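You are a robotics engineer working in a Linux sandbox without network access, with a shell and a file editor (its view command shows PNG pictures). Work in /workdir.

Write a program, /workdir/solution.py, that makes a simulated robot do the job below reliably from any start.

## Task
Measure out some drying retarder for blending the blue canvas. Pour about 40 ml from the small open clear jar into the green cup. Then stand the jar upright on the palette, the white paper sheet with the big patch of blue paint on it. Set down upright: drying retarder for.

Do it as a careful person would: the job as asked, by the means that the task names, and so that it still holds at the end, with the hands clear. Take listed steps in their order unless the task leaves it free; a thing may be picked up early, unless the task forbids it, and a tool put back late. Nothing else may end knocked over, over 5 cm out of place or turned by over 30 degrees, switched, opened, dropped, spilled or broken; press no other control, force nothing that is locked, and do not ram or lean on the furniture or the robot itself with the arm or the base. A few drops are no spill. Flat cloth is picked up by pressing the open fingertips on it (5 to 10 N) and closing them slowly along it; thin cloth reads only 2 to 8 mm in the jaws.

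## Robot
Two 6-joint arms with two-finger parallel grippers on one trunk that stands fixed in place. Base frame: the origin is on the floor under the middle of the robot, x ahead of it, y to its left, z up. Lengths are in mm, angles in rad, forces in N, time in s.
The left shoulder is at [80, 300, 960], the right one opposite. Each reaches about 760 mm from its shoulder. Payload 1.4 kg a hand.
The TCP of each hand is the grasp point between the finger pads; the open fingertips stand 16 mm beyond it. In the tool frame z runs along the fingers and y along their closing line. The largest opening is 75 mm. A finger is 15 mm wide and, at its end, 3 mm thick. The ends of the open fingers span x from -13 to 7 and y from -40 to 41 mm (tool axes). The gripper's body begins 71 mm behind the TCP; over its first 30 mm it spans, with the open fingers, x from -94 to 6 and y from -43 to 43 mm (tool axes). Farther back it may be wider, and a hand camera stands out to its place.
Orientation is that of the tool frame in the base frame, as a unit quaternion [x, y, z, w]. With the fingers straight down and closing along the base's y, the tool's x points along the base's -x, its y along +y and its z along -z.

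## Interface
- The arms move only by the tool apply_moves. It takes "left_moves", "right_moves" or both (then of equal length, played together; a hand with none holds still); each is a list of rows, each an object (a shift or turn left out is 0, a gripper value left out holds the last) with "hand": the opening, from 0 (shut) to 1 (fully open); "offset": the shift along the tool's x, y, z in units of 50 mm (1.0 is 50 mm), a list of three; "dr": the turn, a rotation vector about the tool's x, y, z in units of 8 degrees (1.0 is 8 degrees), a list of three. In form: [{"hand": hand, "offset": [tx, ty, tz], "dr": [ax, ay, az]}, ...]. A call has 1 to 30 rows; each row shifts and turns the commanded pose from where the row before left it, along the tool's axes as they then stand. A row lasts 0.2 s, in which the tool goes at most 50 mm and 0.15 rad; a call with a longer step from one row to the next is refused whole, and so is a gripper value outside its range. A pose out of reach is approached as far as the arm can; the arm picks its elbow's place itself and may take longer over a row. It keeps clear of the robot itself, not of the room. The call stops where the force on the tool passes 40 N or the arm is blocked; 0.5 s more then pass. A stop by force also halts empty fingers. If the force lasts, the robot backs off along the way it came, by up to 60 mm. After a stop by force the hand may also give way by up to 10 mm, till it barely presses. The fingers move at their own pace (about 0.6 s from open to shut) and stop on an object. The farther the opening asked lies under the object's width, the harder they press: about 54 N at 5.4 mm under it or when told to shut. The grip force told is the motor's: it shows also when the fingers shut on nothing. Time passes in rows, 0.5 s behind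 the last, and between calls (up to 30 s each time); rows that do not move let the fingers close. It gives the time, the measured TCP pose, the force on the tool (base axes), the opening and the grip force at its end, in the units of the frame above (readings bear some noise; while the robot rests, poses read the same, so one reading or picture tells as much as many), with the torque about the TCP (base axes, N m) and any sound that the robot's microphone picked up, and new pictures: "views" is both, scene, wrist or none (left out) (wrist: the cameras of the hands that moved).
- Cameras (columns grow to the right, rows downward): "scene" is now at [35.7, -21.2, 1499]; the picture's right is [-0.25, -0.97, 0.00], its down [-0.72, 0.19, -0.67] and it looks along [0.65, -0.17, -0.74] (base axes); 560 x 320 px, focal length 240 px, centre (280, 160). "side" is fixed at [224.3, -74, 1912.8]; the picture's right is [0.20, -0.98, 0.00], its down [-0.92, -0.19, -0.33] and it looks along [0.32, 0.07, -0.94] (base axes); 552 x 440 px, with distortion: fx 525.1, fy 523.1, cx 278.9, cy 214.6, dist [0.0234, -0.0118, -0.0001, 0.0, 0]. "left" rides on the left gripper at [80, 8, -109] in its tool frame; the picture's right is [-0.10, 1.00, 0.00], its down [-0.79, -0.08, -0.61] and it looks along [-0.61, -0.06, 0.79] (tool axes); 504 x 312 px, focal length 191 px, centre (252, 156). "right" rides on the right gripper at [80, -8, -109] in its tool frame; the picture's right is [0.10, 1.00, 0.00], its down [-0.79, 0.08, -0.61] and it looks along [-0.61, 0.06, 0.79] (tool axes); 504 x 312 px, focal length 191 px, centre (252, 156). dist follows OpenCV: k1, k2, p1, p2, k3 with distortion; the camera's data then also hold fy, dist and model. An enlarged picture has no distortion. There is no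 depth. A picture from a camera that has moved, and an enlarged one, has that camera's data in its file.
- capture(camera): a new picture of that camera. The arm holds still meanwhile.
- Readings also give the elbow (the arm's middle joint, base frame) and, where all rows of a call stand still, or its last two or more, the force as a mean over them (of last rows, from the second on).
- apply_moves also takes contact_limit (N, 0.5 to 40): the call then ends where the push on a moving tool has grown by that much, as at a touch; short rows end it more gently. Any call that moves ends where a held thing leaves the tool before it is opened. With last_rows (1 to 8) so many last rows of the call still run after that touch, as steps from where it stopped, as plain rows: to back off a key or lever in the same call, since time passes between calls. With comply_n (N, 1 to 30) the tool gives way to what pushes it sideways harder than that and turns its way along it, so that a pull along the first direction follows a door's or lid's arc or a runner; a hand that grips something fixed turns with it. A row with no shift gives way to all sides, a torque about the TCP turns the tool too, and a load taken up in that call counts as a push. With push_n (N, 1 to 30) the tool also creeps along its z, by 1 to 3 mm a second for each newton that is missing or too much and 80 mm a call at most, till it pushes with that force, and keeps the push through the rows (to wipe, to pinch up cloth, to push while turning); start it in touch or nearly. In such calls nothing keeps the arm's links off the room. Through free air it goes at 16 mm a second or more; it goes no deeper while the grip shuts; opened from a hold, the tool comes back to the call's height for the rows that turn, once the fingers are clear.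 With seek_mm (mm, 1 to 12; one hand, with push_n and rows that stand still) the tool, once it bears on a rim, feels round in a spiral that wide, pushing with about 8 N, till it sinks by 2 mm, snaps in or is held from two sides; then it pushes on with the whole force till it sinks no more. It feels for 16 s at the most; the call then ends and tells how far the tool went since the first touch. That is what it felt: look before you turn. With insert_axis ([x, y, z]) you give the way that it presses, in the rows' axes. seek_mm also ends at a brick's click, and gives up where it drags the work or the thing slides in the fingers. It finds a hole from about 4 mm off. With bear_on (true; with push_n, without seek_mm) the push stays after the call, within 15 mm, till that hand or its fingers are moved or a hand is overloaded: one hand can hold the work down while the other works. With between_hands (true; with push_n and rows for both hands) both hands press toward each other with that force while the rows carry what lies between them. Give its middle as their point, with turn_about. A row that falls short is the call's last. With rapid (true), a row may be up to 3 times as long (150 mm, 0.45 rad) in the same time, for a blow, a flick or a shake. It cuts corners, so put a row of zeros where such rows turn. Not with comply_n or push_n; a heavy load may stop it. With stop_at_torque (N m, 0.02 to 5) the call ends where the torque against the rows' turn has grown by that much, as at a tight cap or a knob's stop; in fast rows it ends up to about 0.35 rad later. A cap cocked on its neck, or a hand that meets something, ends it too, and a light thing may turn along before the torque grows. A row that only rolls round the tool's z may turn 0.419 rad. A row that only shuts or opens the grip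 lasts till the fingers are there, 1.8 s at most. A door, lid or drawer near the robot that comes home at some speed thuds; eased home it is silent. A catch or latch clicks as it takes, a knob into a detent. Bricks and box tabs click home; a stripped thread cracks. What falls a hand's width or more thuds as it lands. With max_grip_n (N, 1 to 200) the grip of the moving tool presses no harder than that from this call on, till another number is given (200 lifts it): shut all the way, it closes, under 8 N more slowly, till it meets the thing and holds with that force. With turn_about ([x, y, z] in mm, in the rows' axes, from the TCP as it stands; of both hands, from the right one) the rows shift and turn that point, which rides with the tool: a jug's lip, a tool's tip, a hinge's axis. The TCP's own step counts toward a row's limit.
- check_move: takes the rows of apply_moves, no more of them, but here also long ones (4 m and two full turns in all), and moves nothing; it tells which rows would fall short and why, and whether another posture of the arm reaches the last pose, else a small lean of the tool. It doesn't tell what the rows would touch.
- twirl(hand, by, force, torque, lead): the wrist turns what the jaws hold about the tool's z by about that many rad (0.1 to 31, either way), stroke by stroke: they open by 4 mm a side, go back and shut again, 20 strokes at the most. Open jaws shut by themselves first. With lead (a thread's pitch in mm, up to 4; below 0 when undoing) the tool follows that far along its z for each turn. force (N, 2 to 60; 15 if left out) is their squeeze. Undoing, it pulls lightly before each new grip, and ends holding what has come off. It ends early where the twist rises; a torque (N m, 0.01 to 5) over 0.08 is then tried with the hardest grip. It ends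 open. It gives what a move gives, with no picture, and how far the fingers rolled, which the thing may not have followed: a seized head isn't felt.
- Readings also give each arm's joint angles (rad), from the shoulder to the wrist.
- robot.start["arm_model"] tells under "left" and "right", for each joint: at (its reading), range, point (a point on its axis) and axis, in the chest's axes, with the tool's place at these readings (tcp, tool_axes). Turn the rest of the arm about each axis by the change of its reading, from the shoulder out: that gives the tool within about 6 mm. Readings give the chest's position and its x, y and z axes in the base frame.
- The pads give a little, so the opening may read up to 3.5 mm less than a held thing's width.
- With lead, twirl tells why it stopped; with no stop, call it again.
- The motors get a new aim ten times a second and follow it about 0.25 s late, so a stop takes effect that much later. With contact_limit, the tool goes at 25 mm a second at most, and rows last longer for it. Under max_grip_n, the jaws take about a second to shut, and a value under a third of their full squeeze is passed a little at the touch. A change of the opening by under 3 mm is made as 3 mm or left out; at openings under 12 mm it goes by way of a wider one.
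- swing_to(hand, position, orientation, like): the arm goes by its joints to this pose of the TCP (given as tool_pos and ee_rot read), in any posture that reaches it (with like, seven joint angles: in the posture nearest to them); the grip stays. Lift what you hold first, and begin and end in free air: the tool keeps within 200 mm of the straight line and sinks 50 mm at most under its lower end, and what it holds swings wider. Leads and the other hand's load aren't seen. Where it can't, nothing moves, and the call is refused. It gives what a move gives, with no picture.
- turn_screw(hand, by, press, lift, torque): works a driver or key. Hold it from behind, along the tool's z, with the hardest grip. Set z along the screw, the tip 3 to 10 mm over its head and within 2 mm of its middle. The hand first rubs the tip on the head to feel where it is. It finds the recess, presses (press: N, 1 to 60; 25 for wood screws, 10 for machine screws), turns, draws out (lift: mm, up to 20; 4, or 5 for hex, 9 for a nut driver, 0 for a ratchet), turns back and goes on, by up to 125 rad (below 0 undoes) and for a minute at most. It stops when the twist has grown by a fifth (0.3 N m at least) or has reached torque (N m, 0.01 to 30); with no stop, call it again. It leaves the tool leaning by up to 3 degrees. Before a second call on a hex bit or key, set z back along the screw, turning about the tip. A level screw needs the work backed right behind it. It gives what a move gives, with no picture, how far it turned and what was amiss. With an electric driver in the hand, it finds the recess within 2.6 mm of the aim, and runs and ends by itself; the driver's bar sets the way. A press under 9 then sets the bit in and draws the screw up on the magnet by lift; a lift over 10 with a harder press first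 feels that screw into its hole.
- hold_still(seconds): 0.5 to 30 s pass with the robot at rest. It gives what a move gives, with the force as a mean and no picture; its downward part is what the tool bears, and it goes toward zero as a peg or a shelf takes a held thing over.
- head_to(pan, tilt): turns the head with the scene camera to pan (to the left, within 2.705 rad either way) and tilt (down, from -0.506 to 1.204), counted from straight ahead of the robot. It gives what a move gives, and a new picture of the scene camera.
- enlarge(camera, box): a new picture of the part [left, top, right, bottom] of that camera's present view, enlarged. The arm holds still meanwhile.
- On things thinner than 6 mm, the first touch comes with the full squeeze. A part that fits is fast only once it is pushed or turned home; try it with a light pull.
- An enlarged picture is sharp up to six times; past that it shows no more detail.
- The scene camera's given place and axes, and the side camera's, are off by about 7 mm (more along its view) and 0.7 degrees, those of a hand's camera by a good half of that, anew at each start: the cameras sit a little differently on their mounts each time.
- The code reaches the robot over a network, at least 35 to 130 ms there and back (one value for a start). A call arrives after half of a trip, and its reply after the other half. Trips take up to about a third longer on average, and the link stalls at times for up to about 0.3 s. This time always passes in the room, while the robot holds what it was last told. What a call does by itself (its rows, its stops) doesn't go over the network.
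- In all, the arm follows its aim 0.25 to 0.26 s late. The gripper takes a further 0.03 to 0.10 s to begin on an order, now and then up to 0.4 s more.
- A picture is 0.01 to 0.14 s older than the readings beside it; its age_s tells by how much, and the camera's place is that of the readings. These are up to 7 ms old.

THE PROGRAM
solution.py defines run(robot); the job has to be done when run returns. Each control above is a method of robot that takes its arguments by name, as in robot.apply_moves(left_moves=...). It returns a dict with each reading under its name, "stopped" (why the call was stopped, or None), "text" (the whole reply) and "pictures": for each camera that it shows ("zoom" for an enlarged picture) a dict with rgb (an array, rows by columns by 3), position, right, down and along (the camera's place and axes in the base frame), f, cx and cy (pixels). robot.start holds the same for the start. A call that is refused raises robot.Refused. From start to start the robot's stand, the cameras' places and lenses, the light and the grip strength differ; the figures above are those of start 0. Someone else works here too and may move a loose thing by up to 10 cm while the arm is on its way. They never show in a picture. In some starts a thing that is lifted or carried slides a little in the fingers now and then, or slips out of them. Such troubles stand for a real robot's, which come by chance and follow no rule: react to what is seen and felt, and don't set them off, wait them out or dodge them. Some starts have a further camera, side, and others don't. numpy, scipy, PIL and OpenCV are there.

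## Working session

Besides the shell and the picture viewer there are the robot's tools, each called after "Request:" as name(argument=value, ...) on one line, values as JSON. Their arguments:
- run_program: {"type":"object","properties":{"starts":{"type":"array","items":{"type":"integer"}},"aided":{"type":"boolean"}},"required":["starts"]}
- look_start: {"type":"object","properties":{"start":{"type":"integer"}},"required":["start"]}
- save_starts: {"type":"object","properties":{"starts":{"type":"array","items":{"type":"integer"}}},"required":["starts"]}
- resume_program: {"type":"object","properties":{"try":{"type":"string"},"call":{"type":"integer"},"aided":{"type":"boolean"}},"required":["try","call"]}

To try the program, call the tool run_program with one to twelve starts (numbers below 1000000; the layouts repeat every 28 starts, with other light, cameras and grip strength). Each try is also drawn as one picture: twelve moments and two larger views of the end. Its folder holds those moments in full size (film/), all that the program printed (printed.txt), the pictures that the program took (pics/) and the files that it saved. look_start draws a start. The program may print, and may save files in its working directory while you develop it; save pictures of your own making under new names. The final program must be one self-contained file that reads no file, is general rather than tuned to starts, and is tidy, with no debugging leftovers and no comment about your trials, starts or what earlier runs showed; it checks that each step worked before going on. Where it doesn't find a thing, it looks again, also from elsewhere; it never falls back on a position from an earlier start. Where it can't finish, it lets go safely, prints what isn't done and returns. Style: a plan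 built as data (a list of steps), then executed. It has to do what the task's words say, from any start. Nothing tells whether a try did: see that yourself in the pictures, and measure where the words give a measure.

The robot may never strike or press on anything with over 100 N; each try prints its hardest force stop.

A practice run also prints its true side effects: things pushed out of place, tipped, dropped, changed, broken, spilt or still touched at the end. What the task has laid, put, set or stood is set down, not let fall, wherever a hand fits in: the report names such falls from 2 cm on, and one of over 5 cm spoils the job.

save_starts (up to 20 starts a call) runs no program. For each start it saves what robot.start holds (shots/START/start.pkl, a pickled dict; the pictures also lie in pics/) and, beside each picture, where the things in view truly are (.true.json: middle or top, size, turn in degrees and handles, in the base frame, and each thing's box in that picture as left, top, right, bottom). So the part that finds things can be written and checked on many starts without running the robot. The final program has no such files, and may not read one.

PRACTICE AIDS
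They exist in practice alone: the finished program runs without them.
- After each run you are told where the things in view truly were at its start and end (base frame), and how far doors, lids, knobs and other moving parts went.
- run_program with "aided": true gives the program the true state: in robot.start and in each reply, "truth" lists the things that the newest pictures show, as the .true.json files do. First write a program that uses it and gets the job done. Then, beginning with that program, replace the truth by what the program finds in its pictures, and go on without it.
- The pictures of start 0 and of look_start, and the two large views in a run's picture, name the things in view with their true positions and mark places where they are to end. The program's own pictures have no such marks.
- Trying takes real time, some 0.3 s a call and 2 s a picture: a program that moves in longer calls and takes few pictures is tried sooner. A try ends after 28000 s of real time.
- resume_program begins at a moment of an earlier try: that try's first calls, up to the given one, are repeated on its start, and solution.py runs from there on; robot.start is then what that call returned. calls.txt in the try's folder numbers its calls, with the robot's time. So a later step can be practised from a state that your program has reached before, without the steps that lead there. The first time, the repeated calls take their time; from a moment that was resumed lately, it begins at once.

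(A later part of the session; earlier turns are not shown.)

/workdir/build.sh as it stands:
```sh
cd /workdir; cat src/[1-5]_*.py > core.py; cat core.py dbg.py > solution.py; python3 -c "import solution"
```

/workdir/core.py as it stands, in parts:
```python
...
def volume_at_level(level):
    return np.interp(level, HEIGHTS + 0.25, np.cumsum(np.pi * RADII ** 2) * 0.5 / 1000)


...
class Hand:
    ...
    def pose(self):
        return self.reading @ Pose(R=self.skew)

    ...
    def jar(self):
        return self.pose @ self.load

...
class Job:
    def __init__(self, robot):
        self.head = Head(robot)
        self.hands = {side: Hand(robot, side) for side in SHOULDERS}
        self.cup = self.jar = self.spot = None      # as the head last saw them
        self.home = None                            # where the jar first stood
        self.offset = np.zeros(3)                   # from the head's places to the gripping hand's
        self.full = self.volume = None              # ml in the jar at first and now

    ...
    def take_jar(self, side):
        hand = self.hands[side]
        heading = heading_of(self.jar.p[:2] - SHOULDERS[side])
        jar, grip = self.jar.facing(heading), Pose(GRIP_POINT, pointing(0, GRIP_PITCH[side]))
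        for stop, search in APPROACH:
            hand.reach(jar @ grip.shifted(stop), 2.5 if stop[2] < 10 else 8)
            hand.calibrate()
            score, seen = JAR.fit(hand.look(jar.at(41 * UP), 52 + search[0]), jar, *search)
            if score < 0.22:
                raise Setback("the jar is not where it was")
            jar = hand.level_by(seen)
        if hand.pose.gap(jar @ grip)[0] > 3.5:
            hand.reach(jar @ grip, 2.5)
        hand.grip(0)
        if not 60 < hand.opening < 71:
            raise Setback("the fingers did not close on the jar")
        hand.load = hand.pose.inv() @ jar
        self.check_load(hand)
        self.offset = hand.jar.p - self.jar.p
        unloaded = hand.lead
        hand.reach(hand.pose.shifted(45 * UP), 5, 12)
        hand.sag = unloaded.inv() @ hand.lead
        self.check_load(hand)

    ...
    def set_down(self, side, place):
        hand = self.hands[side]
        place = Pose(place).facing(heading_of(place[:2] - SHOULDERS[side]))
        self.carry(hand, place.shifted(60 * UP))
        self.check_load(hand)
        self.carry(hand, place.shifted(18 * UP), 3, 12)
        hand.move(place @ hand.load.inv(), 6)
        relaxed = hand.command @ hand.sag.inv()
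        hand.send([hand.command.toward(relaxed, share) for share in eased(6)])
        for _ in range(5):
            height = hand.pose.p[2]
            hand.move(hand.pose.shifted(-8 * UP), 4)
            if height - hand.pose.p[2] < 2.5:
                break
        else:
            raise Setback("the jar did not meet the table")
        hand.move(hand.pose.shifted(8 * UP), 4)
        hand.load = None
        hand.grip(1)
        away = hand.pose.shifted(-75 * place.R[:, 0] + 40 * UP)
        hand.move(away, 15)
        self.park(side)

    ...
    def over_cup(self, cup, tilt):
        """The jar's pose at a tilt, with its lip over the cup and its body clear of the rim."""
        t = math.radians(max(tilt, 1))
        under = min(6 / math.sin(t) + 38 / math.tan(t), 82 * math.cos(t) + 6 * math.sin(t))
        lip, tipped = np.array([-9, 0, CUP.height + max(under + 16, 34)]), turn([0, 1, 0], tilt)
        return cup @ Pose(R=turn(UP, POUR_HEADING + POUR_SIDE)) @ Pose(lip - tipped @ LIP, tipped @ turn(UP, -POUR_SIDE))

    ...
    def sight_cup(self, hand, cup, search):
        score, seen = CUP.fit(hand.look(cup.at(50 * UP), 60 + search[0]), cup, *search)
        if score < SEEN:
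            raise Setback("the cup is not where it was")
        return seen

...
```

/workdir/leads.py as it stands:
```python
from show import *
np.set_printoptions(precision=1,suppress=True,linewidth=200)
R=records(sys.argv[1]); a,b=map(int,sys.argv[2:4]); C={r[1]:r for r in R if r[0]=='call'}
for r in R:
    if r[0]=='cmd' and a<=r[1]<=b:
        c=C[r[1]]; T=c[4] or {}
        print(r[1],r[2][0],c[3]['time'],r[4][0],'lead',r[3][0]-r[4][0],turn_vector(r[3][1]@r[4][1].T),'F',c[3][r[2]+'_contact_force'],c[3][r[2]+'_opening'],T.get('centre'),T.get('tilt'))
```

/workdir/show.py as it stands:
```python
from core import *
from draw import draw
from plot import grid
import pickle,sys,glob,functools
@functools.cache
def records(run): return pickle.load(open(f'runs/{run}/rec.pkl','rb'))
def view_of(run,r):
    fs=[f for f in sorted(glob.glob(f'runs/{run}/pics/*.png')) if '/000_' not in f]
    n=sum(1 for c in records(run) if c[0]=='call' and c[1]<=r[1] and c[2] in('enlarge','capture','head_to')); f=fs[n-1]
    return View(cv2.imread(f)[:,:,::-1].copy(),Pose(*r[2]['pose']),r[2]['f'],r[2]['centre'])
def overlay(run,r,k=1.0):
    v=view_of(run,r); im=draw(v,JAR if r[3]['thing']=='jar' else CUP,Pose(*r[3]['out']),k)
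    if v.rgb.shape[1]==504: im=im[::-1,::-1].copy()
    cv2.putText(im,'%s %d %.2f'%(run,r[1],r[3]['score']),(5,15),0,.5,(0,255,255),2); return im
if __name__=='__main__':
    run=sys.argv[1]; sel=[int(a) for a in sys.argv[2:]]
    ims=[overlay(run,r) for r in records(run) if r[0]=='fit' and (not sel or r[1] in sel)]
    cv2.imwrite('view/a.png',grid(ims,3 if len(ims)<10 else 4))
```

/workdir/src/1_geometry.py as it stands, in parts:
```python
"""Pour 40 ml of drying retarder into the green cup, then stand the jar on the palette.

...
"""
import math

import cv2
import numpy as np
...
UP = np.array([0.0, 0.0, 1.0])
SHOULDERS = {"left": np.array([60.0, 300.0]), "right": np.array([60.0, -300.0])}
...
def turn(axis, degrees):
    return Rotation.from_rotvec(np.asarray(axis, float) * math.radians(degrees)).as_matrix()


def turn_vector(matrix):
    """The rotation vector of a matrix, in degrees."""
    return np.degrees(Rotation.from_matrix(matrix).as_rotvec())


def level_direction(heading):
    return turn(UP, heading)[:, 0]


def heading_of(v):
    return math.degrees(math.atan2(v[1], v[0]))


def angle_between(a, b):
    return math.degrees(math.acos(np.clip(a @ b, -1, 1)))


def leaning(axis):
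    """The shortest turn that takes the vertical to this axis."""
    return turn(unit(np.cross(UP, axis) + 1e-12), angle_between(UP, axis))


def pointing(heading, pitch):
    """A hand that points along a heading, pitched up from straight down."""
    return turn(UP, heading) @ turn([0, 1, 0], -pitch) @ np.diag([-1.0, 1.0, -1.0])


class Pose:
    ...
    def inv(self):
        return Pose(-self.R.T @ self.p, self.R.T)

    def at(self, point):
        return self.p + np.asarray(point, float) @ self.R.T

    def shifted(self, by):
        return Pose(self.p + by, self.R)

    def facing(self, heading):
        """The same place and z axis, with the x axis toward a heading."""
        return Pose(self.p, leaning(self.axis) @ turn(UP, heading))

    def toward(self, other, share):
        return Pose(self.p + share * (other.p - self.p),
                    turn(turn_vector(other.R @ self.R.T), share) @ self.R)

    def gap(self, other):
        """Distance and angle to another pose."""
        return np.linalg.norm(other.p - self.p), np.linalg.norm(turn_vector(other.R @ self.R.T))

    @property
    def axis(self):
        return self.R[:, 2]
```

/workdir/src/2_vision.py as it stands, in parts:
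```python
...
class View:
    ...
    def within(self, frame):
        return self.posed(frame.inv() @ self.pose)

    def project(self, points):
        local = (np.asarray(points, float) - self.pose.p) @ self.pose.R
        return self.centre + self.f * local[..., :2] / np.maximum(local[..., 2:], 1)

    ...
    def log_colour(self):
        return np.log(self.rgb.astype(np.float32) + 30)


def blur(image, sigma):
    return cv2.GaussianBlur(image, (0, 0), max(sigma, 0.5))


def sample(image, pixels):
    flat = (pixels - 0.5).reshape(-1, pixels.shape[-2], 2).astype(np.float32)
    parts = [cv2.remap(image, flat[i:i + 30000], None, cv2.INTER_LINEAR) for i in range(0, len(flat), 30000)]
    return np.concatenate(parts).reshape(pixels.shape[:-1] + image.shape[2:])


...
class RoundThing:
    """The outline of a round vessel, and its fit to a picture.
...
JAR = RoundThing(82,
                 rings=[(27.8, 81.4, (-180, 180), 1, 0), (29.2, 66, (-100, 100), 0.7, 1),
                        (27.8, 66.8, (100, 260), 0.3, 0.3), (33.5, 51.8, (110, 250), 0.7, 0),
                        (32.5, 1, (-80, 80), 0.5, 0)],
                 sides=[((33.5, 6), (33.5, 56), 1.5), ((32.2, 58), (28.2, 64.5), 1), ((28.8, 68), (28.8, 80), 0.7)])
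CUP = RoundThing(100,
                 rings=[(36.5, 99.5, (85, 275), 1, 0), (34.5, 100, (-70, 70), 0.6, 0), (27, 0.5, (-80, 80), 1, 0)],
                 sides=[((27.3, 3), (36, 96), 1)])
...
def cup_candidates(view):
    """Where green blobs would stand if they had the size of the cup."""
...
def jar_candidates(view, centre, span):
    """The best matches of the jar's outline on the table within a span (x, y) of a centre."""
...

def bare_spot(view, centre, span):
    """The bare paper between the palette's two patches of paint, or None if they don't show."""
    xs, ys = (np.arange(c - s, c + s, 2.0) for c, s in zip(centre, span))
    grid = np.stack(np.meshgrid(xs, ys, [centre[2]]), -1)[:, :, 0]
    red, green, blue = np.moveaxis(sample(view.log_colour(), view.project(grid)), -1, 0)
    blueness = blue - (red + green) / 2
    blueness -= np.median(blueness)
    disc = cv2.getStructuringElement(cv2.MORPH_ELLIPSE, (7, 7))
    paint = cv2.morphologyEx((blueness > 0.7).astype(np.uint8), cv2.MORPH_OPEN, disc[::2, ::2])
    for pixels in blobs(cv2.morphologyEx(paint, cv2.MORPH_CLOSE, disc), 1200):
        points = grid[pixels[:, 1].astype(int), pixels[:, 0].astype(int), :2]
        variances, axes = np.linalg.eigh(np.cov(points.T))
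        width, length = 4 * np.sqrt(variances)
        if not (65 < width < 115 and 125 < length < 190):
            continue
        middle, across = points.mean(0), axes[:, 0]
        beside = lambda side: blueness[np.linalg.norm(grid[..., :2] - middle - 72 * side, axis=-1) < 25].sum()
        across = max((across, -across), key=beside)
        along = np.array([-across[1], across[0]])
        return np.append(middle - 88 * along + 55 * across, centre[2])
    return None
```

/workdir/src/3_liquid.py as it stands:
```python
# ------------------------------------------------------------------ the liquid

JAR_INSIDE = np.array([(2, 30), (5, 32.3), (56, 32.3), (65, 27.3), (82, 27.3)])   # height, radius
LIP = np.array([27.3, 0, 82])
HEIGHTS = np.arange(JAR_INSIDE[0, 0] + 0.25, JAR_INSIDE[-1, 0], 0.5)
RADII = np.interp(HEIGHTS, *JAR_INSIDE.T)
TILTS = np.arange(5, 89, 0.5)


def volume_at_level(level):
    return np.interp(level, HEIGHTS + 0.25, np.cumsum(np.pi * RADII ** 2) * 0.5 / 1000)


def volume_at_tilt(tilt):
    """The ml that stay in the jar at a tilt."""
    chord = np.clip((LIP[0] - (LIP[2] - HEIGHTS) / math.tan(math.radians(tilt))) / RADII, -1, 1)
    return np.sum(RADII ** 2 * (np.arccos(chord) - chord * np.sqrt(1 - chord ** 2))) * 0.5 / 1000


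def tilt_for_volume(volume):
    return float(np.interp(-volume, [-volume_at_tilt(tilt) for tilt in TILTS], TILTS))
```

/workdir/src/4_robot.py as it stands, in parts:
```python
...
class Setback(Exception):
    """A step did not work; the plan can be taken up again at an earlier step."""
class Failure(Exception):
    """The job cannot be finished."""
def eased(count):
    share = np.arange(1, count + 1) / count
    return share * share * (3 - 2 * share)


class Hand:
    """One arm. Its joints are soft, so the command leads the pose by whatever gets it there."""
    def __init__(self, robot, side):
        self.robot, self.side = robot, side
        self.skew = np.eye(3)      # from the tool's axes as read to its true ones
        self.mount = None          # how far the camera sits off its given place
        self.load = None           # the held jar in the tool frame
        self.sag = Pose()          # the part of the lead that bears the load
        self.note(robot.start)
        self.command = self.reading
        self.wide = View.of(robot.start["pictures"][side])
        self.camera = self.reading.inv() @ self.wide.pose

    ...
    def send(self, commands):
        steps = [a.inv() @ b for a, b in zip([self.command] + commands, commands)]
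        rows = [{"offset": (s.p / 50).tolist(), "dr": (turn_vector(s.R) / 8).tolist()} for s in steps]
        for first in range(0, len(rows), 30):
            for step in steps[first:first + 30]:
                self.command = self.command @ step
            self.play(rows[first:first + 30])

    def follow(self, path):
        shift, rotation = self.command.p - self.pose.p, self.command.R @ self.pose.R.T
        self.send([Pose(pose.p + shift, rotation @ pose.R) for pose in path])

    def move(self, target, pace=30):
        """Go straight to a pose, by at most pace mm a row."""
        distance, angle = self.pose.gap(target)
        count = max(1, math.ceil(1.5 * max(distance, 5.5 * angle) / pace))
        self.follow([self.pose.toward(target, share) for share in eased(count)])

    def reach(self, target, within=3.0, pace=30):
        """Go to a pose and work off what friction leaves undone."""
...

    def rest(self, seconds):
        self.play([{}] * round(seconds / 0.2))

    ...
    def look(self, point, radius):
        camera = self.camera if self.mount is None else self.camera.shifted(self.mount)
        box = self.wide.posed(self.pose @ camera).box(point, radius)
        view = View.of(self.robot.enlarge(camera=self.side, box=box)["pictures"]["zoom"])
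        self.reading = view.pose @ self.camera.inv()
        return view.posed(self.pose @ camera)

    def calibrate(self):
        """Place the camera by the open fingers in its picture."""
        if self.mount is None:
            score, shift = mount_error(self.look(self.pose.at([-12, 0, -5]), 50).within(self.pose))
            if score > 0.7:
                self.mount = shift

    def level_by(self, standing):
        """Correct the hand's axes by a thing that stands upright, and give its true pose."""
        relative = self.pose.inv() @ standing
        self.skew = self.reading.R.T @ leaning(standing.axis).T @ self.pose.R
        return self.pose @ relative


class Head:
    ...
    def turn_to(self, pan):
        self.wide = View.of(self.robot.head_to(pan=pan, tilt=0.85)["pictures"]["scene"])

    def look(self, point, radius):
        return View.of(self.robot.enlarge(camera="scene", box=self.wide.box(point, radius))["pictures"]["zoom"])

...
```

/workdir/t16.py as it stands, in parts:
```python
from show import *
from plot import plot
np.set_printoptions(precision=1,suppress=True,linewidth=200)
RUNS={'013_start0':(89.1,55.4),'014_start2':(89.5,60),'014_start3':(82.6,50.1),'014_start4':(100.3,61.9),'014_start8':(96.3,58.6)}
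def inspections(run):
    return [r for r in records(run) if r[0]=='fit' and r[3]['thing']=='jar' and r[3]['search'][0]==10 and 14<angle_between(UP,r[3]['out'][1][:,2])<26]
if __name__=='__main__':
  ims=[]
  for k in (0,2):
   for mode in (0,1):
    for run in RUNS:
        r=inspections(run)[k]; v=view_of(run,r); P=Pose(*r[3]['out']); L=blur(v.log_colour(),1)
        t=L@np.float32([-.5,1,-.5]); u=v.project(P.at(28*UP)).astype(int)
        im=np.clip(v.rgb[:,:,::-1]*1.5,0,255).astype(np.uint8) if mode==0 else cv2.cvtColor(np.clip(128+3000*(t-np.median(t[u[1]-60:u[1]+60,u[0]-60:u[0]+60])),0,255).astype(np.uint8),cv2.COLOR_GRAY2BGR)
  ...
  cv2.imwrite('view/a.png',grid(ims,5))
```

View /workdir/start0/pics/000_side.png

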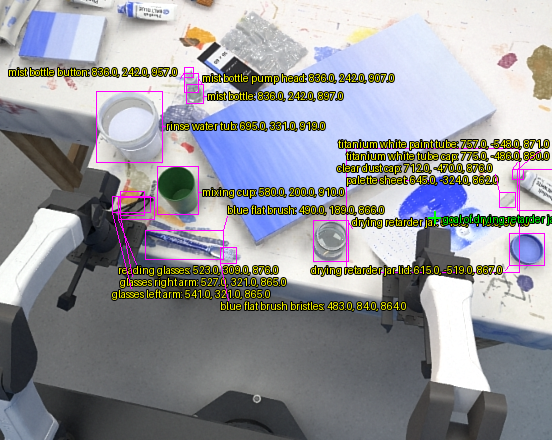

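```bash
cd /workdir && ls runs | tail -8 && ls runs/014_start2 runs/014_start2/pics | head -70 | tr '\n' ' ' && python3 -c "
import json
for t in json.load(open('shots/0/pics/000_side.true.json')) if isinstance(json.load(open('shots/0/pics/000_side.true.json')),list) else json.load(open('shots/0/pics/000_side.true.json')).get('things',[]): print(t)
" | cut -c1-260; python3 leads.py 014_start2 48 80 | cut -c1-200
```

```text
011_start0
012_start0
013_start0
014_start1
014_start2
014_start3
014_start4
014_start8
runs/014_start2: calls.txt film film.png pics printed.txt rec.pkl solution.py  runs/014_start2/pics: 000_left.json 000_left.png 000_right.json 000_right.png 000_scene.json 000_scene.png 000_side.json 000_side.png 001_zoom.json 001_zoom.png 004_zoom.json 004_zoom.png 008_scene.json 008_scene.png 009_zoom.json 009_zoom.png 010_zoom.json 010_zoom.png 011_zoom.json 011_zoom.png 014_zoom.json 014_zoom.png 017_zoom.json 017_zoom.png 021_zoom.json 021_zoom.png 024_zoom.json 024_zoom.png 030_zoom.json 030_zoom.png 033_zoom.json 033_zoom.png 038_zoom.json 038_zoom.png 041_zoom.json 041_zoom.png 047_zoom.json 047_zoom.png 048_zoom.json 048_zoom.png 055_zoom.json 055_zoom.png 056_zoom.json 056_zoom.png 063_zoom.json 063_zoom.png 070_zoom.json 070_zoom.png 071_zoom.json 071_zoom.png 078_zoom.json 078_zoom.png 079_zoom.json 079_zoom.png 086_zoom.json 086_zoom.png 092_zoom.json 092_zoom.png 105_scene.json 105_scene.png {'name': 'drying retarder jar', 'centre': [543.0, -119.0, 901.0], 'size': [67.0, 67.0, 82.0], 'yaw': 82.0, 'tilt': 0, 'foot_top_z': [860.0, 942.0], 'box': [313, 220, 348, 261]}
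{'name': 'mixing cup', 'centre': [580.0, 200.0, 910.0], 'size': [74.0, 72.0, 100.0], 'yaw': 90.0, 'tilt': 0, 'foot_top_z': [860.0, 960.0], 'box': [157, 166, 198, 214]}
{'name': 'palette sheet', 'centre': [645.0, -324.0, 862.0], 'corners': [[476.0, -287.0, 896.0], [668.0, -504.0, 860.0], [823.0, -362.0, 860.0], [622.0, -143.0, 860.0]], 'top_z': 896.0, 'own_corners': [[823.0, -362.0, 860.0], [622.0, -143.0, 860.0], [476.0, -28
{'name': 'reading glasses', 'centre': [523.0, 309.0, 876.0], 'size': [130.0, 12.0, 32.0], 'yaw': 139.0, 'tilt': 0, 'foot_top_z': [860.0, 892.0], 'box': [118, 197, 154, 219]}
{'name': 'glasses right arm', 'centre': [527.0, 321.0, 865.0], 'moves': 'turns', 'axis': [0.0, 0.0, 1.0], 'pivot': [481.0, 356.0, 863.0], 'now': 0.0, 'shut_open': [0.0, 87.0], 'box': [120, 191, 144, 215]}
{'name': 'glasses left arm', 'centre': [541.0, 321.0, 865.0], 'moves': 'turns', 'axis': [0.0, 0.0, -1.0], 'pivot': [575.0, 275.0, 863.0], 'now': -0.0, 'shut_open': [0.0, 77.0], 'box': [112, 196, 150, 212]}
{'name': 'blue flat brush', 'centre': [490.0, 189.0, 866.0], 'size': [188.0, 26.0, 12.0], 'yaw': -94.0, 'tilt': 1, 'foot_top_z': [858.0, 874.0], 'box': [145, 230, 223, 259]}
{'name': 'blue flat brush bristles', 'centre': [483.0, 84.0, 864.0], 'moves': 'turns', 'axis': [1.0, -0.07, 0.0], 'pivot': [483.0, 94.0, 864.0], 'now': 0.3, 'shut_open': [0.0, 55.0], 'box': [220, 247, 236, 263]}
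{'name': 'rinse water tub', 'centre': [695.0, 331.0, 919.0], 'size': [123.0, 123.0, 119.0], 'yaw': 147.0, 'tilt': 0, 'foot_top_z': [860.0, 979.0], 'box': [96, 91, 162, 162]}
{'name': 'drying retarder jar lid', 'centre': [615.0, -519.0, 867.0], 'size': [64.0, 64.0, 14.0], 'yaw': 90.0, 'tilt': 180, 'foot_top_z': [860.0, 874.0], 'box': [509, 233, 544, 265]}
{'name': 'clear dust cap', 'centre': [712.0, -470.0, 876.0], 'size': [23.0, 22.0, 32.0], 'yaw': 90.0, 'tilt': 0, 'foot_top_z': [860.0, 892.0], 'box': [499, 192, 515, 207]}
{'name': 'titanium white tube cap', 'centre': [775.0, -486.0, 880.0], 'size': [18.0, 18.0, 14.0], 'yaw': 78.0, 'tilt': 82, 'foot_top_z': [870.0, 891.0], 'box': [512, 169, 523, 179]}
{'name': 'titanium white paint tube', 'centre': [757.0, -548.0, 871.0], 'size': [35.0, 51.0, 133.0], 'yaw': 78.0, 'tilt': 82, 'foot_top_z': [843.0, 898.0], 'box': [517, 169, 563, 210]}
{'name': 'mist bottle', 'centre': [836.0, 242.0, 897.0], 'size': [40.0, 40.0, 74.0], 'yaw': -20.0, 'tilt': 0, 'foot_top_z': [860.0, 934.0], 'box': [186, 84, 203, 103]}
{'name': 'mist bottle pump head', 'centre': [836.0, 242.0, 907.0], 'size': [27.0, 27.0, 83.0], 'yaw': -20.0, 'tilt': 0, 'foot_top_z': [866.0, 949.0], 'box': [184, 73, 198, 92]}
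{'name': 'mist bottle button', 'centre': [836.0, 242.0, 957.0], 'moves': 'slides', 'axis': [0.0, 0.0, -1.0], 'now': -0.0, 'shut_open': [0.0, 6.0], 'box': [184, 67, 193, 77]}
48 l 63.9 [ 519.2  205.2 1014. ] lead [ 3.4 -1.  12.9] [-0.2 -2.5 -0.2] F [0.3, -0.6, -2.6] 65.5 [513.0, 207.0, 1016.0] 21
49 l 67.3 [ 435.9  153.1 1032.5] lead [-0.5 -0.6 10.3] [-0.4 -1.7 -0.2] F [3.1, -0.3, -1.2] 65.5 [432.0, 156.0, 1037.0] 17
50 l 68.3 [ 429.6  153.8 1037.8] lead [ 1.9 -1.   2.3] [-0.7 -0.5  0.1] F [-0.2, 0.3, -1.9] 65.5 [426.0, 156.0, 1042.0] 18
51 l 69.1 [ 430.6  153.  1030.9] lead [ 3.3 -0.6  1.3] [-0.5 -0.5  0.3] F [-2.9, -0.4, -2.1] 65.5 [426.0, 154.0, 1036.0] 19
53 l 72.8 [ 516.9  200.7 1021.2] lead [6.3 1.6 3.4] [-0.4 -1.5  0.8] F [-2.9, 0.3, -0.9] 65.5 [509.0, 200.0, 1024.0] 20
54 l 73.7 [ 522.5  201.3 1015.1] lead [ 3.9  3.2 11.7] [-0.3 -2.6  0.6] F [8.7, -1.5, 1.5] 65.5 [515.0, 200.0, 1017.0] 20
55 l 74.5 [ 520.6  204.1 1023.7] lead [ 3.4  2.1 11.5] [-0.4 -2.3  0.2] F [2.3, -1.1, -0.7] 65.5 [513.0, 203.0, 1026.0] 19
56 l 77.3 [ 517.1  190.8 1018.5] lead [2.8 0.7 0.9] [-1.  -0.6  0. ] F [0.0, -0.3, 1.0] 65.5 [512.0, 191.0, 1016.0] 54
57 l 78.1 [ 517.6  189.9 1008.7] lead [1.7 0.3 0.1] [-0.9 -0.   0.3] F [-2.7, -0.8, -0.7] 65.5 [513.0, 190.0, 1007.0] 55
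60 l 82.7 [ 516.7  189.6 1006. ] lead [1.1 1.1 2.8] [-1.  -0.6 -0.1] F [-1.2, -0.5, 0.0] 65.5 [513.0, 188.0, 1002.0] 73
61 l 83.7 [ 516.9  189.2 1008.2] lead [0.9 1.7 1.7] [-1.2 -0.4 -0.1] F [-1.4, -0.6, 0.3] 65.5 [514.0, 188.0, 1004.0] 73
62 l 84.5 [ 517.6  189.2 1008.4] lead [0.3 1.8 1.9] [-1.1 -0.3 -0.5] F [1.0, -0.4, 0.7] 65.5 [514.0, 188.0, 1004.0] 74
63 l 89.1 [ 517.2  189.  1008.3] lead [0.7 2.  2. ] [-1.  -0.4 -0.3] F [-0.9, -0.1, 0.6] 65.5 [514.0, 188.0, 1004.0] 74
66 l 94.6 [ 518.4  205.7 1013.3] lead [ 2.  -0.8 11.9] [-0.2 -2.1 -0.2] F [-2.3, 0.7, -3.4] 65.5 [511.0, 207.0, 1016.0] 21
67 l 98.0 [ 433.3  152.3 1032.8] lead [0.1 0.6 9. ] [-0.3 -1.4 -0.2] F [3.0, -0.8, -1.6] 65.5 [429.0, 155.0, 1037.0] 17
68 l 99.0 [ 428.   153.3 1037.7] lead [3.6 0.9 1.2] [-0.3 -0.3  0.1] F [-8.1, 1.7, -5.3] 65.5 [424.0, 154.0, 1042.0] 18
69 l 99.7 [ 430.1  153.6 1029.8] lead [4.9 1.  1.3] [-0.4 -0.4  0.4] F [-3.3, 0.9, -2.1] 65.5 [426.0, 155.0, 1035.0] 20
71 l 102.0 [ 423.3  156.7 1027.1] lead [2.7 1.1 7.8] [-0.7 -1.7  0.1] F [4.0, -1.6, 1.3] 65.5 [418.0, 160.0, 1029.0] 1
72 l 102.8 [ 421.2  155.8 1035.5] lead [2.6 2.5 6. ] [-0.6 -1.8 -0.1] F [4.7, -3.0, 2.2] 65.5 [415.0, 158.0, 1037.0] 1
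73 l 106.6 [493.1 -66.1 964.8] lead [ 4.  -3.5  3.3] [-0.6 -1.  -0.2] F [-7.5, 6.5, -2.4] 65.0 [489.0, -60.0, 964.0] 3
74 l 107.3 [497.1 -72.5 962.7] lead [ 1.4 -3.1  2.7] [-0.8 -0.3 -0.5] F [-8.2, 7.4, -3.0] 65.0 [494.0, -66.0, 962.0] 2
76 l 109.4 [495.  -75.7 922.8] lead [ 1.9 -0.6 -0.5] [-1.1 -0.4 -0.1] F [-0.8, 1.0, 0.8] 65.0 [491.0, -70.0, 923.0] 1
77 l 110.2 [494.9 -73.7 917. ] lead [ 3.  -0.2  2. ] [-1.1 -0.5  0.2] F [1.4, -1.4, 1.8] 65.0 [490.0, -69.0, 917.0] 1
78 l 111.6 [495.5 -74.  905. ] lead [ 3.6  0.4 -1.4] [-0.7 -0.4  0.2] F [-3.0, 1.1, 1.5] 65.0 [491.0, -70.0, 905.0] 0
79 l 113.4 [494.9 -73.7 900.9] lead [ -0.1   3.7 -10.8] [0.5 0.8 0.3] F [-7.3, 3.6, 0.6] 65.0 [490.0, -69.0, 901.0] 0
80 l 114.6 [495.7 -76.  900.5] lead [ -0.9   6.  -18.4] [0.9 1.3 0.3] F [1.1, 0.0, 5.9] 65.0 [492.0, -70.0, 901.0] 0
```

```bash
cd /workdir && python3 - <<'EOF'
import re
s=open('src/2_vision.py').read()
s=s.replace('''def bare_spot(view''','''def level_in_hand(view, jar, expected, span):
    """Contrast and height of the liquid's edge on the far wall of the held jar, near a height."""
    view, up = view.within(jar), jar.R.T @ UP
    a = np.radians(heading_of(view.pose.p) + np.arange(135, 200, 0.5))
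    ring = 32.3 * np.column_stack([np.cos(a), np.sin(a), 0 * a])
    ring[:, 2] = -(ring @ up) / up[2]
    levels, colour = expected + np.arange(-span, span, 0.1), blur(view.log_colour(), 0.6)

    def wall(rise, channels):
        pixels = view.project(ring + (levels + rise)[:, None, None] * UP)
        return cv2.blur(sample(colour, pixels) @ np.float32(channels), (15, 5))

    grey, green = [1 / 3] * 3, [-0.5, 1, -0.5]
    dark_line = np.tanh(((wall(-0.7, grey) + wall(0.7, grey)) / 2 - wall(0, grey)) / 0.03)
    tint_step = np.tanh((wall(-0.3, green) - wall(1.7, green)) / 0.015)
    contrast = (dark_line + tint_step).mean(1) / 2
    return contrast.max(), levels[contrast.argmax()]


def bare_spot(view''')
open('src/2_vision.py','w').write(s)
EOF
sh build.sh; cat > t18.py <<'EOF'
from t16 import *
for run,hv in RUNS.items():
    out=[]
    for r in inspections(run):
        v=view_of(run,r); P=Pose(*r[3]['out']); c,z=level_in_hand(v,P,24,14)
        c1=level_in_hand(v,P,z-6,4)[0]; c2=level_in_hand(v,P,z+5,3)[0]
        out.append('%.2f %.1f (%.2f %.2f)'%(c,volume_at_level(z),c1,c2))
    print(run,hv,out)
EOF
python3 t18.py; grep -ho '"[a-z_]*":' shots/0/pics/000_side.true.json | sort | uniq -c | tr '\n' ' '; grep -il goal shots/0/pics/* start0/pics/*.json; cat runs/014_start2/printed.txt
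```

```text
013_start0 (89.1, 55.4) ['0.53 83.6 (0.06 0.08)', '0.54 74.0 (0.04 0.12)', '0.43 50.8 (0.05 0.08)']
014_start2 (89.5, 60) ['0.71 84.9 (0.07 0.13)', '0.78 74.0 (0.22 0.10)', '0.75 54.4 (0.13 0.14)']
014_start3 (82.6, 50.1) ['0.71 81.9 (0.08 0.07)', '0.71 68.8 (0.07 0.19)', '0.69 50.1 (0.09 0.10)']
014_start4 (100.3, 61.9) ['0.60 97.6 (0.07 0.54)', '0.64 79.3 (0.06 0.06)', '0.61 60.3 (0.06 0.10)']
014_start8 (96.3, 58.6) ['0.75 95.0 (0.12 0.14)', '0.70 81.3 (0.09 0.16)', '0.73 58.6 (0.08 0.16)']
      4 "axis":      16 "box":      16 "centre":       1 "corners":      11 "foot_top_z":       1 "lies_open":       4 "moves":      16 "name":       4 "now":       1 "own_corners":       3 "pivot":       4 "shut_open":      11 "size":       1 "things":      11 "tilt":       1 "time_s":       1 "top_z":      11 "yaw": survey 10 vol 89.5 jar [493.1 -74.5 869.6] spot [ 537.5 -250.   867.3] [493.0, -69.0, 901.0]
take_jar 29 tcp in jar [ 5.5 -0.7 33.4] skew [-2.9  0.8  3.7] mount [ 4.1  1.2 -2.3] sag [-13.8  -1.4  -4.4] open 65.5
   probe 41 read 56.0 bycup 56.4 both 57.1 true 56 sc 0.40 0.38 lip [ -0.9  -9.1 140.3]
   probe 47 read 69.2 bycup 70.3 both 70.0 true 69 sc 0.35 0.36 lip [  0.4 -12.3 138.1]
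   probe 59 read 55.9 bycup 56.4 both 55.9 true 55 sc 0.43 0.39 lip [  0.5  -9.5 145.7]
   probe 65 read 74.4 bycup 75.0 both 75.2 true 74 sc 0.32 0.37 lip [  2.1 -14.3 125. ]
survey 89 vol 60.0 jar [492.  -76.1 870. ] spot [ 538.1 -250.4  866.8] [492.0, -71.0, 901.0]
take_jar 111 tcp in jar [ 2.9  0.9 34.3] skew [-0.4  1.1  0.2] mount [-3.9  0.9  0.3] sag [-3.5  1.7 -3.2] open 65.8
survey 127 vol 168.1 jar [ 545.4 -249.3  867.9] spot [ 566.9 -231.6  867.6] [545.0, -243.0, 901.0]
t 168.0
```

```bash
cd /workdir && python3 - <<'EOF'
s=open('src/2_vision.py').read()
s=s.replace('''def level_in_hand(view, jar, expected, span):
    """Contrast and height of the liquid's edge on the far wall of the held jar, near a height."""''','''def level_in_hand(view, jar, lowest, highest):
    """Contrast and height of the liquid's edge on the far wall of the held jar."""''')
s=s.replace("expected + np.arange(-span, span, 0.1)","np.arange(lowest, highest, 0.1)")
open('src/2_vision.py','w').write(s)

s=open('src/3_liquid.py').read()
s=s.replace('''TILTS = np.arange(5, 89, 0.5)

''','''VOLUMES = np.cumsum(np.pi * RADII ** 2) * 0.5 / 1000
TILTS = np.arange(5, 89, 0.5)
ML_PER_DEGREE = 4.1         # what more tilt pours once the liquid stands at the lip

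''')
s=s.replace('''    return np.interp(level, HEIGHTS + 0.25, np.cumsum(np.pi * RADII ** 2) * 0.5 / 1000)
''','''    return np.interp(level, HEIGHTS + 0.25, VOLUMES)


def level_of_volume(volume):
    return np.interp(volume, VOLUMES, HEIGHTS + 0.25)
''')
open('src/3_liquid.py','w').write(s)

s=open('src/4_robot.py').read()
s=s.replace('''        self.sag = Pose()          # the part of the lead that bears the load
''','')
s=s.replace('''    @property
    def lead(self):
        return self.reading.inv() @ self.command

''','')
s=s.replace('''    def rest(self, seconds):''','''    def aim(self, target, rows):
        """Take the command itself to a pose, and tell how far the hand stays above it."""
        command = target @ Pose(R=self.skew.T)
        self.send([self.command.toward(command, share) for share in eased(rows)])
        return self.pose.p[2] - target.p[2]

    def rest(self, seconds):''')
open('src/4_robot.py','w').write(s)

s=open('src/1_geometry.py').read()
s=s.replace("import math\n","import math\nfrom collections import namedtuple\n")
open('src/1_geometry.py','w').write(s)
EOF
cat > src/5_job.py <<'EOF'
# ------------------------------------------------------------------ the job

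DOSE = 40                                   # ml
GRIP_PITCH = {"left": 50, "right": 35}      # degrees up from straight down
REACH = {"left": 660, "right": 600}         # from the shoulder to a jar that is gripped so
GRIP_POINT = np.array([6.0, 0.0, 34.0])     # the TCP in the jar's frame, x away from the arm
APPROACH = [((-75, 0, 95), (42, 30, 6)),    # stops short of the grip, and the search at each
            ((-70, 0, 6), (14, 14, 3)),
            ((-36, 0, 1), (8, 8, 3)),
            ((0, 0, 0), (7, 7, 3))]
POUR_HEADING = 20                           # degrees left of the way from the shoulder to the cup
POUR_SIDE = 62                              # the jar tips this far left of the hand's heading
CARRY_TILT = 20                             # degrees; shows the hand's camera the liquid's edge
SEEN = 0.25                                 # the least score of a thing that is really there


def bearing(side, place):
    return heading_of(place[:2] - SHOULDERS[side])


class Job:
    def __init__(self, robot):
        self.head = Head(robot)
        self.hands = {side: Hand(robot, side) for side in SHOULDERS}
        self.cup = self.jar = self.spot = None      # as the head last saw them
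        self.home = None                            # where the jar first stood
        self.offset = np.zeros(3)                   # from the head's places to the gripping hand's
        self.volume = None                          # ml in the jar
        self.full = None                            # ml in the jar at first
        self.poured = 0.0                           # ml in the cup
        self.unchecked = False                      # poured since the head last saw the level

    # ---- looking with the head

    def find_cup(self):
        for guess in cup_candidates(self.head.wide):
            score, cup = CUP.fit(self.head.look(guess.at(50 * UP), 90), guess, 16, 60, 0)
            if score > 1.2 * SEEN:
                return cup

    def find_jar(self):
        middle = np.array([520, -60, self.cup.p[2]])
        for guess in jar_candidates(self.head.look(middle, 230), middle, (200, 330)):
            view = self.head.look(guess.at(41 * UP), 70)
            score, jar = JAR.fit(view, guess, 10, 25, 0)
            if score > 1.2 * SEEN:
                self.note_level(*level_from_above(view, jar))
                return jar

    def find_spot(self):
        return bare_spot(self.head.wide, np.array([600, 0, self.cup.p[2]]), (300, 600))

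    def note_level(self, contrast, level):
        """Take the first level as the full one, and check a pour against the level after it."""
        if self.full is None:
            self.full = self.volume = volume_at_level(level)
        elif self.unchecked and contrast > 0.015:
            self.poured += np.clip(self.full - volume_at_level(level) - self.poured, -14, 14) / 2
        self.unchecked = False

    def survey(self):
        self.head.turn_to(0.0)
        self.cup = self.head.search(self.find_cup, "the green cup")
        self.jar = self.head.search(self.find_jar, "the jar")
        self.spot = self.head.search(self.find_spot, "the palette")
        if self.home is None:
            self.home = self.jar.p

    def cup_is_short(self):
        return self.poured < DOSE - 5

    def off_palette(self):
        return np.linalg.norm((self.jar.p - self.spot)[:2]) > 50

    def out_of_reach(self, side):
        return np.linalg.norm(self.jar.p[:2] - SHOULDERS[side]) > REACH[side]

    # ---- taking and setting down

    def park(self, side):
        hand, out = self.hands[side], np.sign(SHOULDERS[side][1])
        hand.move(hand.pose.shifted(max(0, 985 - hand.pose.p[2]) * UP), 45)
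        hand.move(Pose([340, out * 450, 1050], pointing(out * 28, 55)), 45)

    def clear_view(self):
        for side, hand in self.hands.items():
            hand.calibrate()
            self.park(side)

    def let_go(self, side):
        hand = self.hands[side]
        hand.load = None
        hand.grip(1)
        hand.move(hand.pose.shifted(40 * UP - 75 * level_direction(bearing(side, hand.pose.p))), 15)
        self.park(side)

    def take_jar(self, side):
        hand = self.hands[side]
        hand.skew = np.eye(3)
        jar, grip = self.jar.facing(bearing(side, self.jar.p)), Pose(GRIP_POINT, pointing(0, GRIP_PITCH[side]))
        for stop, search in APPROACH:
            hand.reach(jar @ grip.shifted(stop), 2.5 if stop[2] < 10 else 8)
            hand.calibrate()
            score, seen = JAR.fit(hand.look(jar.at(41 * UP), 52 + search[0]), jar, *search)
            if score < SEEN:
                raise Setback("the jar is not where it was")
            jar = hand.level_by(seen)
        if hand.pose.gap(jar @ grip)[0] > 3.5:
            hand.reach(jar @ grip, 2.5)
        hand.grip(0)
        if not 60 < hand.opening < 71:
            raise Setback("the fingers did not close on the jar")
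        hand.load = hand.pose.inv() @ jar
        self.check_load(hand, always=True)
        self.offset = hand.jar.p - self.jar.p
        hand.reach(hand.pose.shifted(45 * UP), 5, 12)
        self.check_load(hand)

    def check_load(self, hand, always=False):
        """See how the jar sits in the fingers, and note it if it has slid."""
        view = hand.look(hand.jar.at(41 * UP), 70)
        score, jar = JAR.fit(view, hand.jar, 10, 7, 3)
        if score < 1.2 * SEEN:
            score, jar = max((score, jar), JAR.fit(view, hand.jar, 28, 14, 9), key=lambda fit: fit[0])
        if score < SEEN:
            return view, hand.jar
        distance, angle = hand.jar.gap(jar)
        if always or distance > 3 or angle > 2:
            hand.load = hand.pose.inv() @ jar
        return view, jar

    def carry(self, hand, jar_pose, within=6, pace=25):
        hand.reach(jar_pose @ hand.load.inv(), within, pace)

    def set_down(self, side, place):
        hand = self.hands[side]
        place = Pose(place + self.offset).facing(bearing(side, place))
        self.carry(hand, place.shifted(60 * UP))
        self.check_load(hand)
        self.carry(hand, place.shifted(18 * UP), 3, 12)
        standing = place @ hand.load.inv()
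        for depth, rows in ((12, 12), (18, 3), (24, 3), (30, 3), (36, 3), (42, 3)):
            if hand.aim(standing.shifted(-depth * UP), rows) > 10:
                hand.aim(hand.pose.shifted(-4 * UP), 3)
                return self.let_go(side)
        raise Setback("the jar did not meet the table")

    def put_back(self, side):
        self.set_down(side, self.jar.p)

    def bring_home(self, side):
        self.set_down(side, self.home)

    def stand_on_palette(self, side):
        self.set_down(side, np.append(self.spot[:2], self.jar.p[2]))

    def free_hands(self):
        """After a setback: put a held jar back, and take the hands out of the way."""
        for side, hand in self.hands.items():
            if hand.load is not None:
                if angle_between(UP, hand.jar.axis) > 10:
                    hand.move(hand.pose.shifted(25 * UP))
                    self.straighten(hand)
                self.put_back(side)
            elif abs(hand.pose.p[1]) < 400 or hand.opening < 70:
                self.let_go(side)

    # ---- pouring

    @staticmethod
    def over_cup(cup, tilt):
        """The jar's pose at a tilt, with its lip over the cup and its body clear of the rim."""
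        t = math.radians(max(tilt, 1))
        under = min(6 / math.sin(t) + 38 / math.tan(t), 82 * math.cos(t) + 6 * math.sin(t))
        lip, tipped = np.array([-9, 0, CUP.height + max(under + 16, 37)]), turn([0, 1, 0], tilt)
        spout = Pose(lip - tipped @ LIP, tipped @ turn(UP, -POUR_SIDE))
        return cup @ Pose(R=turn(UP, POUR_HEADING + POUR_SIDE)) @ spout

    @staticmethod
    def beside_cup(cup):
        return cup @ Pose([-100, -105, CUP.height + 35], turn(UP, -12) @ turn([0, 1, 0], CARRY_TILT))

    def straighten(self, hand):
        hand.move(Pose(hand.pose.p, leaning(hand.jar.axis).T @ hand.pose.R), 20)

    def tip(self, hand, cup, start, end, degrees_per_row):
        count = max(1, math.ceil(1.5 * abs(end - start) / degrees_per_row))
        hand.follow([self.over_cup(cup, start + share * (end - start)) @ hand.load.inv() for share in eased(count)])

    def sight_cup(self, hand, cup, search):
        score, seen = CUP.fit(hand.look(cup.at(50 * UP), 60 + search[0]), cup, *search)
        if score < SEEN:
            raise Setback("the cup is not where it was")
        return seen

    def gauge(self, hand, cup, least, most):
        """The ml in the held jar, between two bounds, or None if the level doesn't show."""
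        self.carry(hand, self.beside_cup(cup), 3)
        hand.rest(1)
        contrast, level = level_in_hand(*self.check_load(hand), level_of_volume(least), level_of_volume(most))
        return volume_at_level(level) if contrast > SEEN else None

    def pour_to(self, hand, cup, dry, goal):
        """From a tilt at which nothing runs, tip the jar on to a goal; give the tilt reached."""
        self.carry(hand, self.over_cup(cup, CARRY_TILT))
        self.tip(hand, cup, CARRY_TILT, dry, 5)
        self.check_load(hand)
        cup = cup.shifted(self.sight_cup(hand, cup, (15, 15, 3)).at(CUP.height * UP) - cup.at(CUP.height * UP))
        self.carry(hand, self.over_cup(cup, dry), 4)
        self.tip(hand, cup, dry, goal - 1.5, 1.5)
        for _ in range(6):
            short = goal - angle_between(UP, hand.jar.axis)
            if short < 0.3:
                break
            lip = Pose(hand.jar.at(LIP @ turn(UP, -POUR_SIDE)), cup.R @ turn(UP, POUR_HEADING + POUR_SIDE))
            hand.move(lip @ Pose(R=turn([0, 1, 0], 0.8 * short)) @ lip.inv() @ hand.pose, 5)
        hand.rest(4)
        reached = angle_between(UP, hand.jar.axis)
        self.tip(hand, cup, goal, CARRY_TILT, 4)
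        return reached

    def pour(self, side):
        """Pour well short of the dose first, then add what the level shows to be missing."""
        hand = self.hands[side]
        cup = self.cup.shifted(self.offset).facing(bearing(side, self.cup.p))
        hand.move(hand.pose.shifted(85 * UP - 50 * level_direction(bearing(side, hand.jar.p))))
        self.carry(hand, self.beside_cup(cup))
        cup = hand.level_by(self.sight_cup(hand, cup, (40, 30, 6)))
        self.volume = self.gauge(hand, cup, self.volume - 12, self.volume + 7) or self.volume
        expected = DOSE - self.poured - 12
        tilt = tilt_for_volume(self.volume - expected - 5)
        for _ in range(4):
            tilt = self.pour_to(hand, cup, tilt_for_volume(self.volume) - 8, tilt)
            self.unchecked = True
            left = self.gauge(hand, cup, self.volume - expected - 20, self.volume + 3)
            gone = max(expected, 0) if left is None else self.volume - left
            self.volume, self.poured = self.volume - gone, self.poured + gone
            expected = DOSE - self.poured
            if expected < 3:
                break
            tilt += expected / ML_PER_DEGREE
        self.straighten(hand)


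EOF
cat > src/6_plan.py <<'EOF'
# ------------------------------------------------------------------ the plan

Step = namedtuple("Step", "what due hand actions")

PLAN = [
    Step("bring the jar to the left hand",
         lambda job: job.cup_is_short() and job.out_of_reach("left"),
         "right", [Job.take_jar, Job.bring_home]),
    Step(f"pour {DOSE} ml into the green cup",
         Job.cup_is_short,
         "left", [Job.take_jar, Job.pour, Job.put_back]),
    Step("bring the jar to the right hand",
         lambda job: job.off_palette() and job.out_of_reach("right"),
         "left", [Job.take_jar, Job.bring_home]),
    Step("stand the jar on the palette",
         Job.off_palette,
         "right", [Job.take_jar, Job.stand_on_palette]),
]
ROUNDS = 12


def work(job, to_do):
    """Look, do the first step that is due, and look again, until none is left."""
    job.clear_view()
    for _ in range(ROUNDS):
        job.survey()
        to_do[:] = [step for step in PLAN if step.due(job)]
        if not to_do:
            return
        try:
            for action in to_do[0].actions:
                action(job, to_do[0].hand)
        except Setback as setback:
            print(f"Setback: {setback}.")
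            job.free_hands()
    raise Failure("there were too many setbacks")


def run(robot):
    job, to_do = Job(robot), PLAN[1::2]
    try:
        work(job, to_do)
        print(f"Done: {job.poured:.0f} ml are in the green cup and the jar stands on the palette.")
    except (Failure, Setback, robot.Refused) as trouble:
        print(f"Stopped: {trouble}. Not done: {'; '.join(step.what for step in to_do)}.")
        job.free_hands()
EOF
cat > dbg.py <<'EOF'


# ---- development wrapper
import pickle
np.set_printoptions(precision=1,suppress=True,linewidth=200)
REC=[]; TRUTH={}; STATE={'n':0}; LOG=[]
def log(*a): LOG.append(' '.join(str(x) for x in (STATE['n'],)+a))
class Spy:
    def __init__(s,robot): s._r=robot; s.start=robot.start; s.Refused=robot.Refused; s.see(robot.start)
    def see(s,r):
        for t in r.get('truth') or []:
            o=TRUTH.get(t['name'])
            if o and t['name'] in ('mixing cup','palette sheet') and np.linalg.norm(np.subtract(o['centre'],t['centre']))>4: log('!! moved',t['name'],o['centre'],t['centre'])
            TRUTH[t['name']]=t
    def __getattr__(s,n):
        def f(**k):
            r=getattr(s._r,n)(**k); STATE['n']+=1; s.see(r)
            if 'time' in r: STATE['t']=r['time']
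            for l in r['text'].split('\n'):
                if any(w in l for w in ('out of reach','stopped','sound','heard')): log('|',l[:150])
            REC.append(('call',STATE['n'],n,{a:b for a,b in r.items() if a not in('pictures','truth','text')},TRUTH.get('drying retarder jar')))
            return r
        return f
def pk(p): return (p.p,p.R)
def rec(kind,view,**k): REC.append((kind,STATE['n'],dict(pose=pk(view.pose),f=view.f,centre=view.centre),k,dict(TRUTH)))
_fit=RoundThing.fit
def fit(self,view,guess,*search):
    sc,p=_fit(self,view,guess,*search); rec('fit',view,thing='jar' if self is JAR else 'cup',guess=pk(guess),out=pk(p),score=sc,search=search)
    d=guess.inv()@p
    log('  fit','jar' if self is JAR else 'cup',search,'%.2f'%sc,d.p,turn_vector(d.R)[:2])
    return sc,p
RoundThing.fit=fit
_play=Hand.play
def play(self,rows):
    try: _play(self,rows)
    finally: REC.append(('cmd',STATE['n'],self.side,pk(self.command),pk(self.reading),self.skew,None if self.load is None else pk(self.load)))
Hand.play=play
def logged(f,show):
    def g(*a,**k):
        r=f(*a,**k); log(f.__name__,show(r,*a)); return r
    return g
def tj():
    t=TRUTH.get('drying retarder jar',{}); return t.get('centre'),t.get('tilt')
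mount_error=logged(mount_error,lambda r,*a:'%.2f %s'%r)
level_from_above=logged(level_from_above,lambda r,*a:'%.3f %.1f'%(r[0],volume_at_level(r[1])))
level_in_hand=logged(level_in_hand,lambda r,*a:'%.2f %.1f'%(r[0],volume_at_level(r[1])))
Job.pour_to=logged(Job.pour_to,lambda r,s,h,c,d,g:'goal %.1f reached %.1f'%(g,r))
Job.survey=logged(Job.survey,lambda r,s:'poured %.1f jar %s cup %s spot %s %s'%(s.poured,s.jar.p,s.cup.p,s.spot,tj()))
Job.check_load=logged(Job.check_load,lambda r,s,h:'%s open %s %s'%(h.load.inv().p,h.opening,tj()))
Hand.aim=logged(Hand.aim,lambda r,*a:'%.1f %s'%(r,tj()))
_run=run
def run(robot):
    try: _run(Spy(robot))
    finally:
        log('t',STATE.get('t')); pickle.dump(REC,open('rec.pkl','wb')); open('log.txt','w').write('\n'.join(LOG)+'\n')
EOF
sed -i 's/\[1-5\]/[1-6]/' build.sh; sh build.sh; tail -c 200 src/4_robot.py | cat -A | tail -4
```

```text
                return found$
        raise Failure(f"{name} is nowhere to be seen")$
$
$
```

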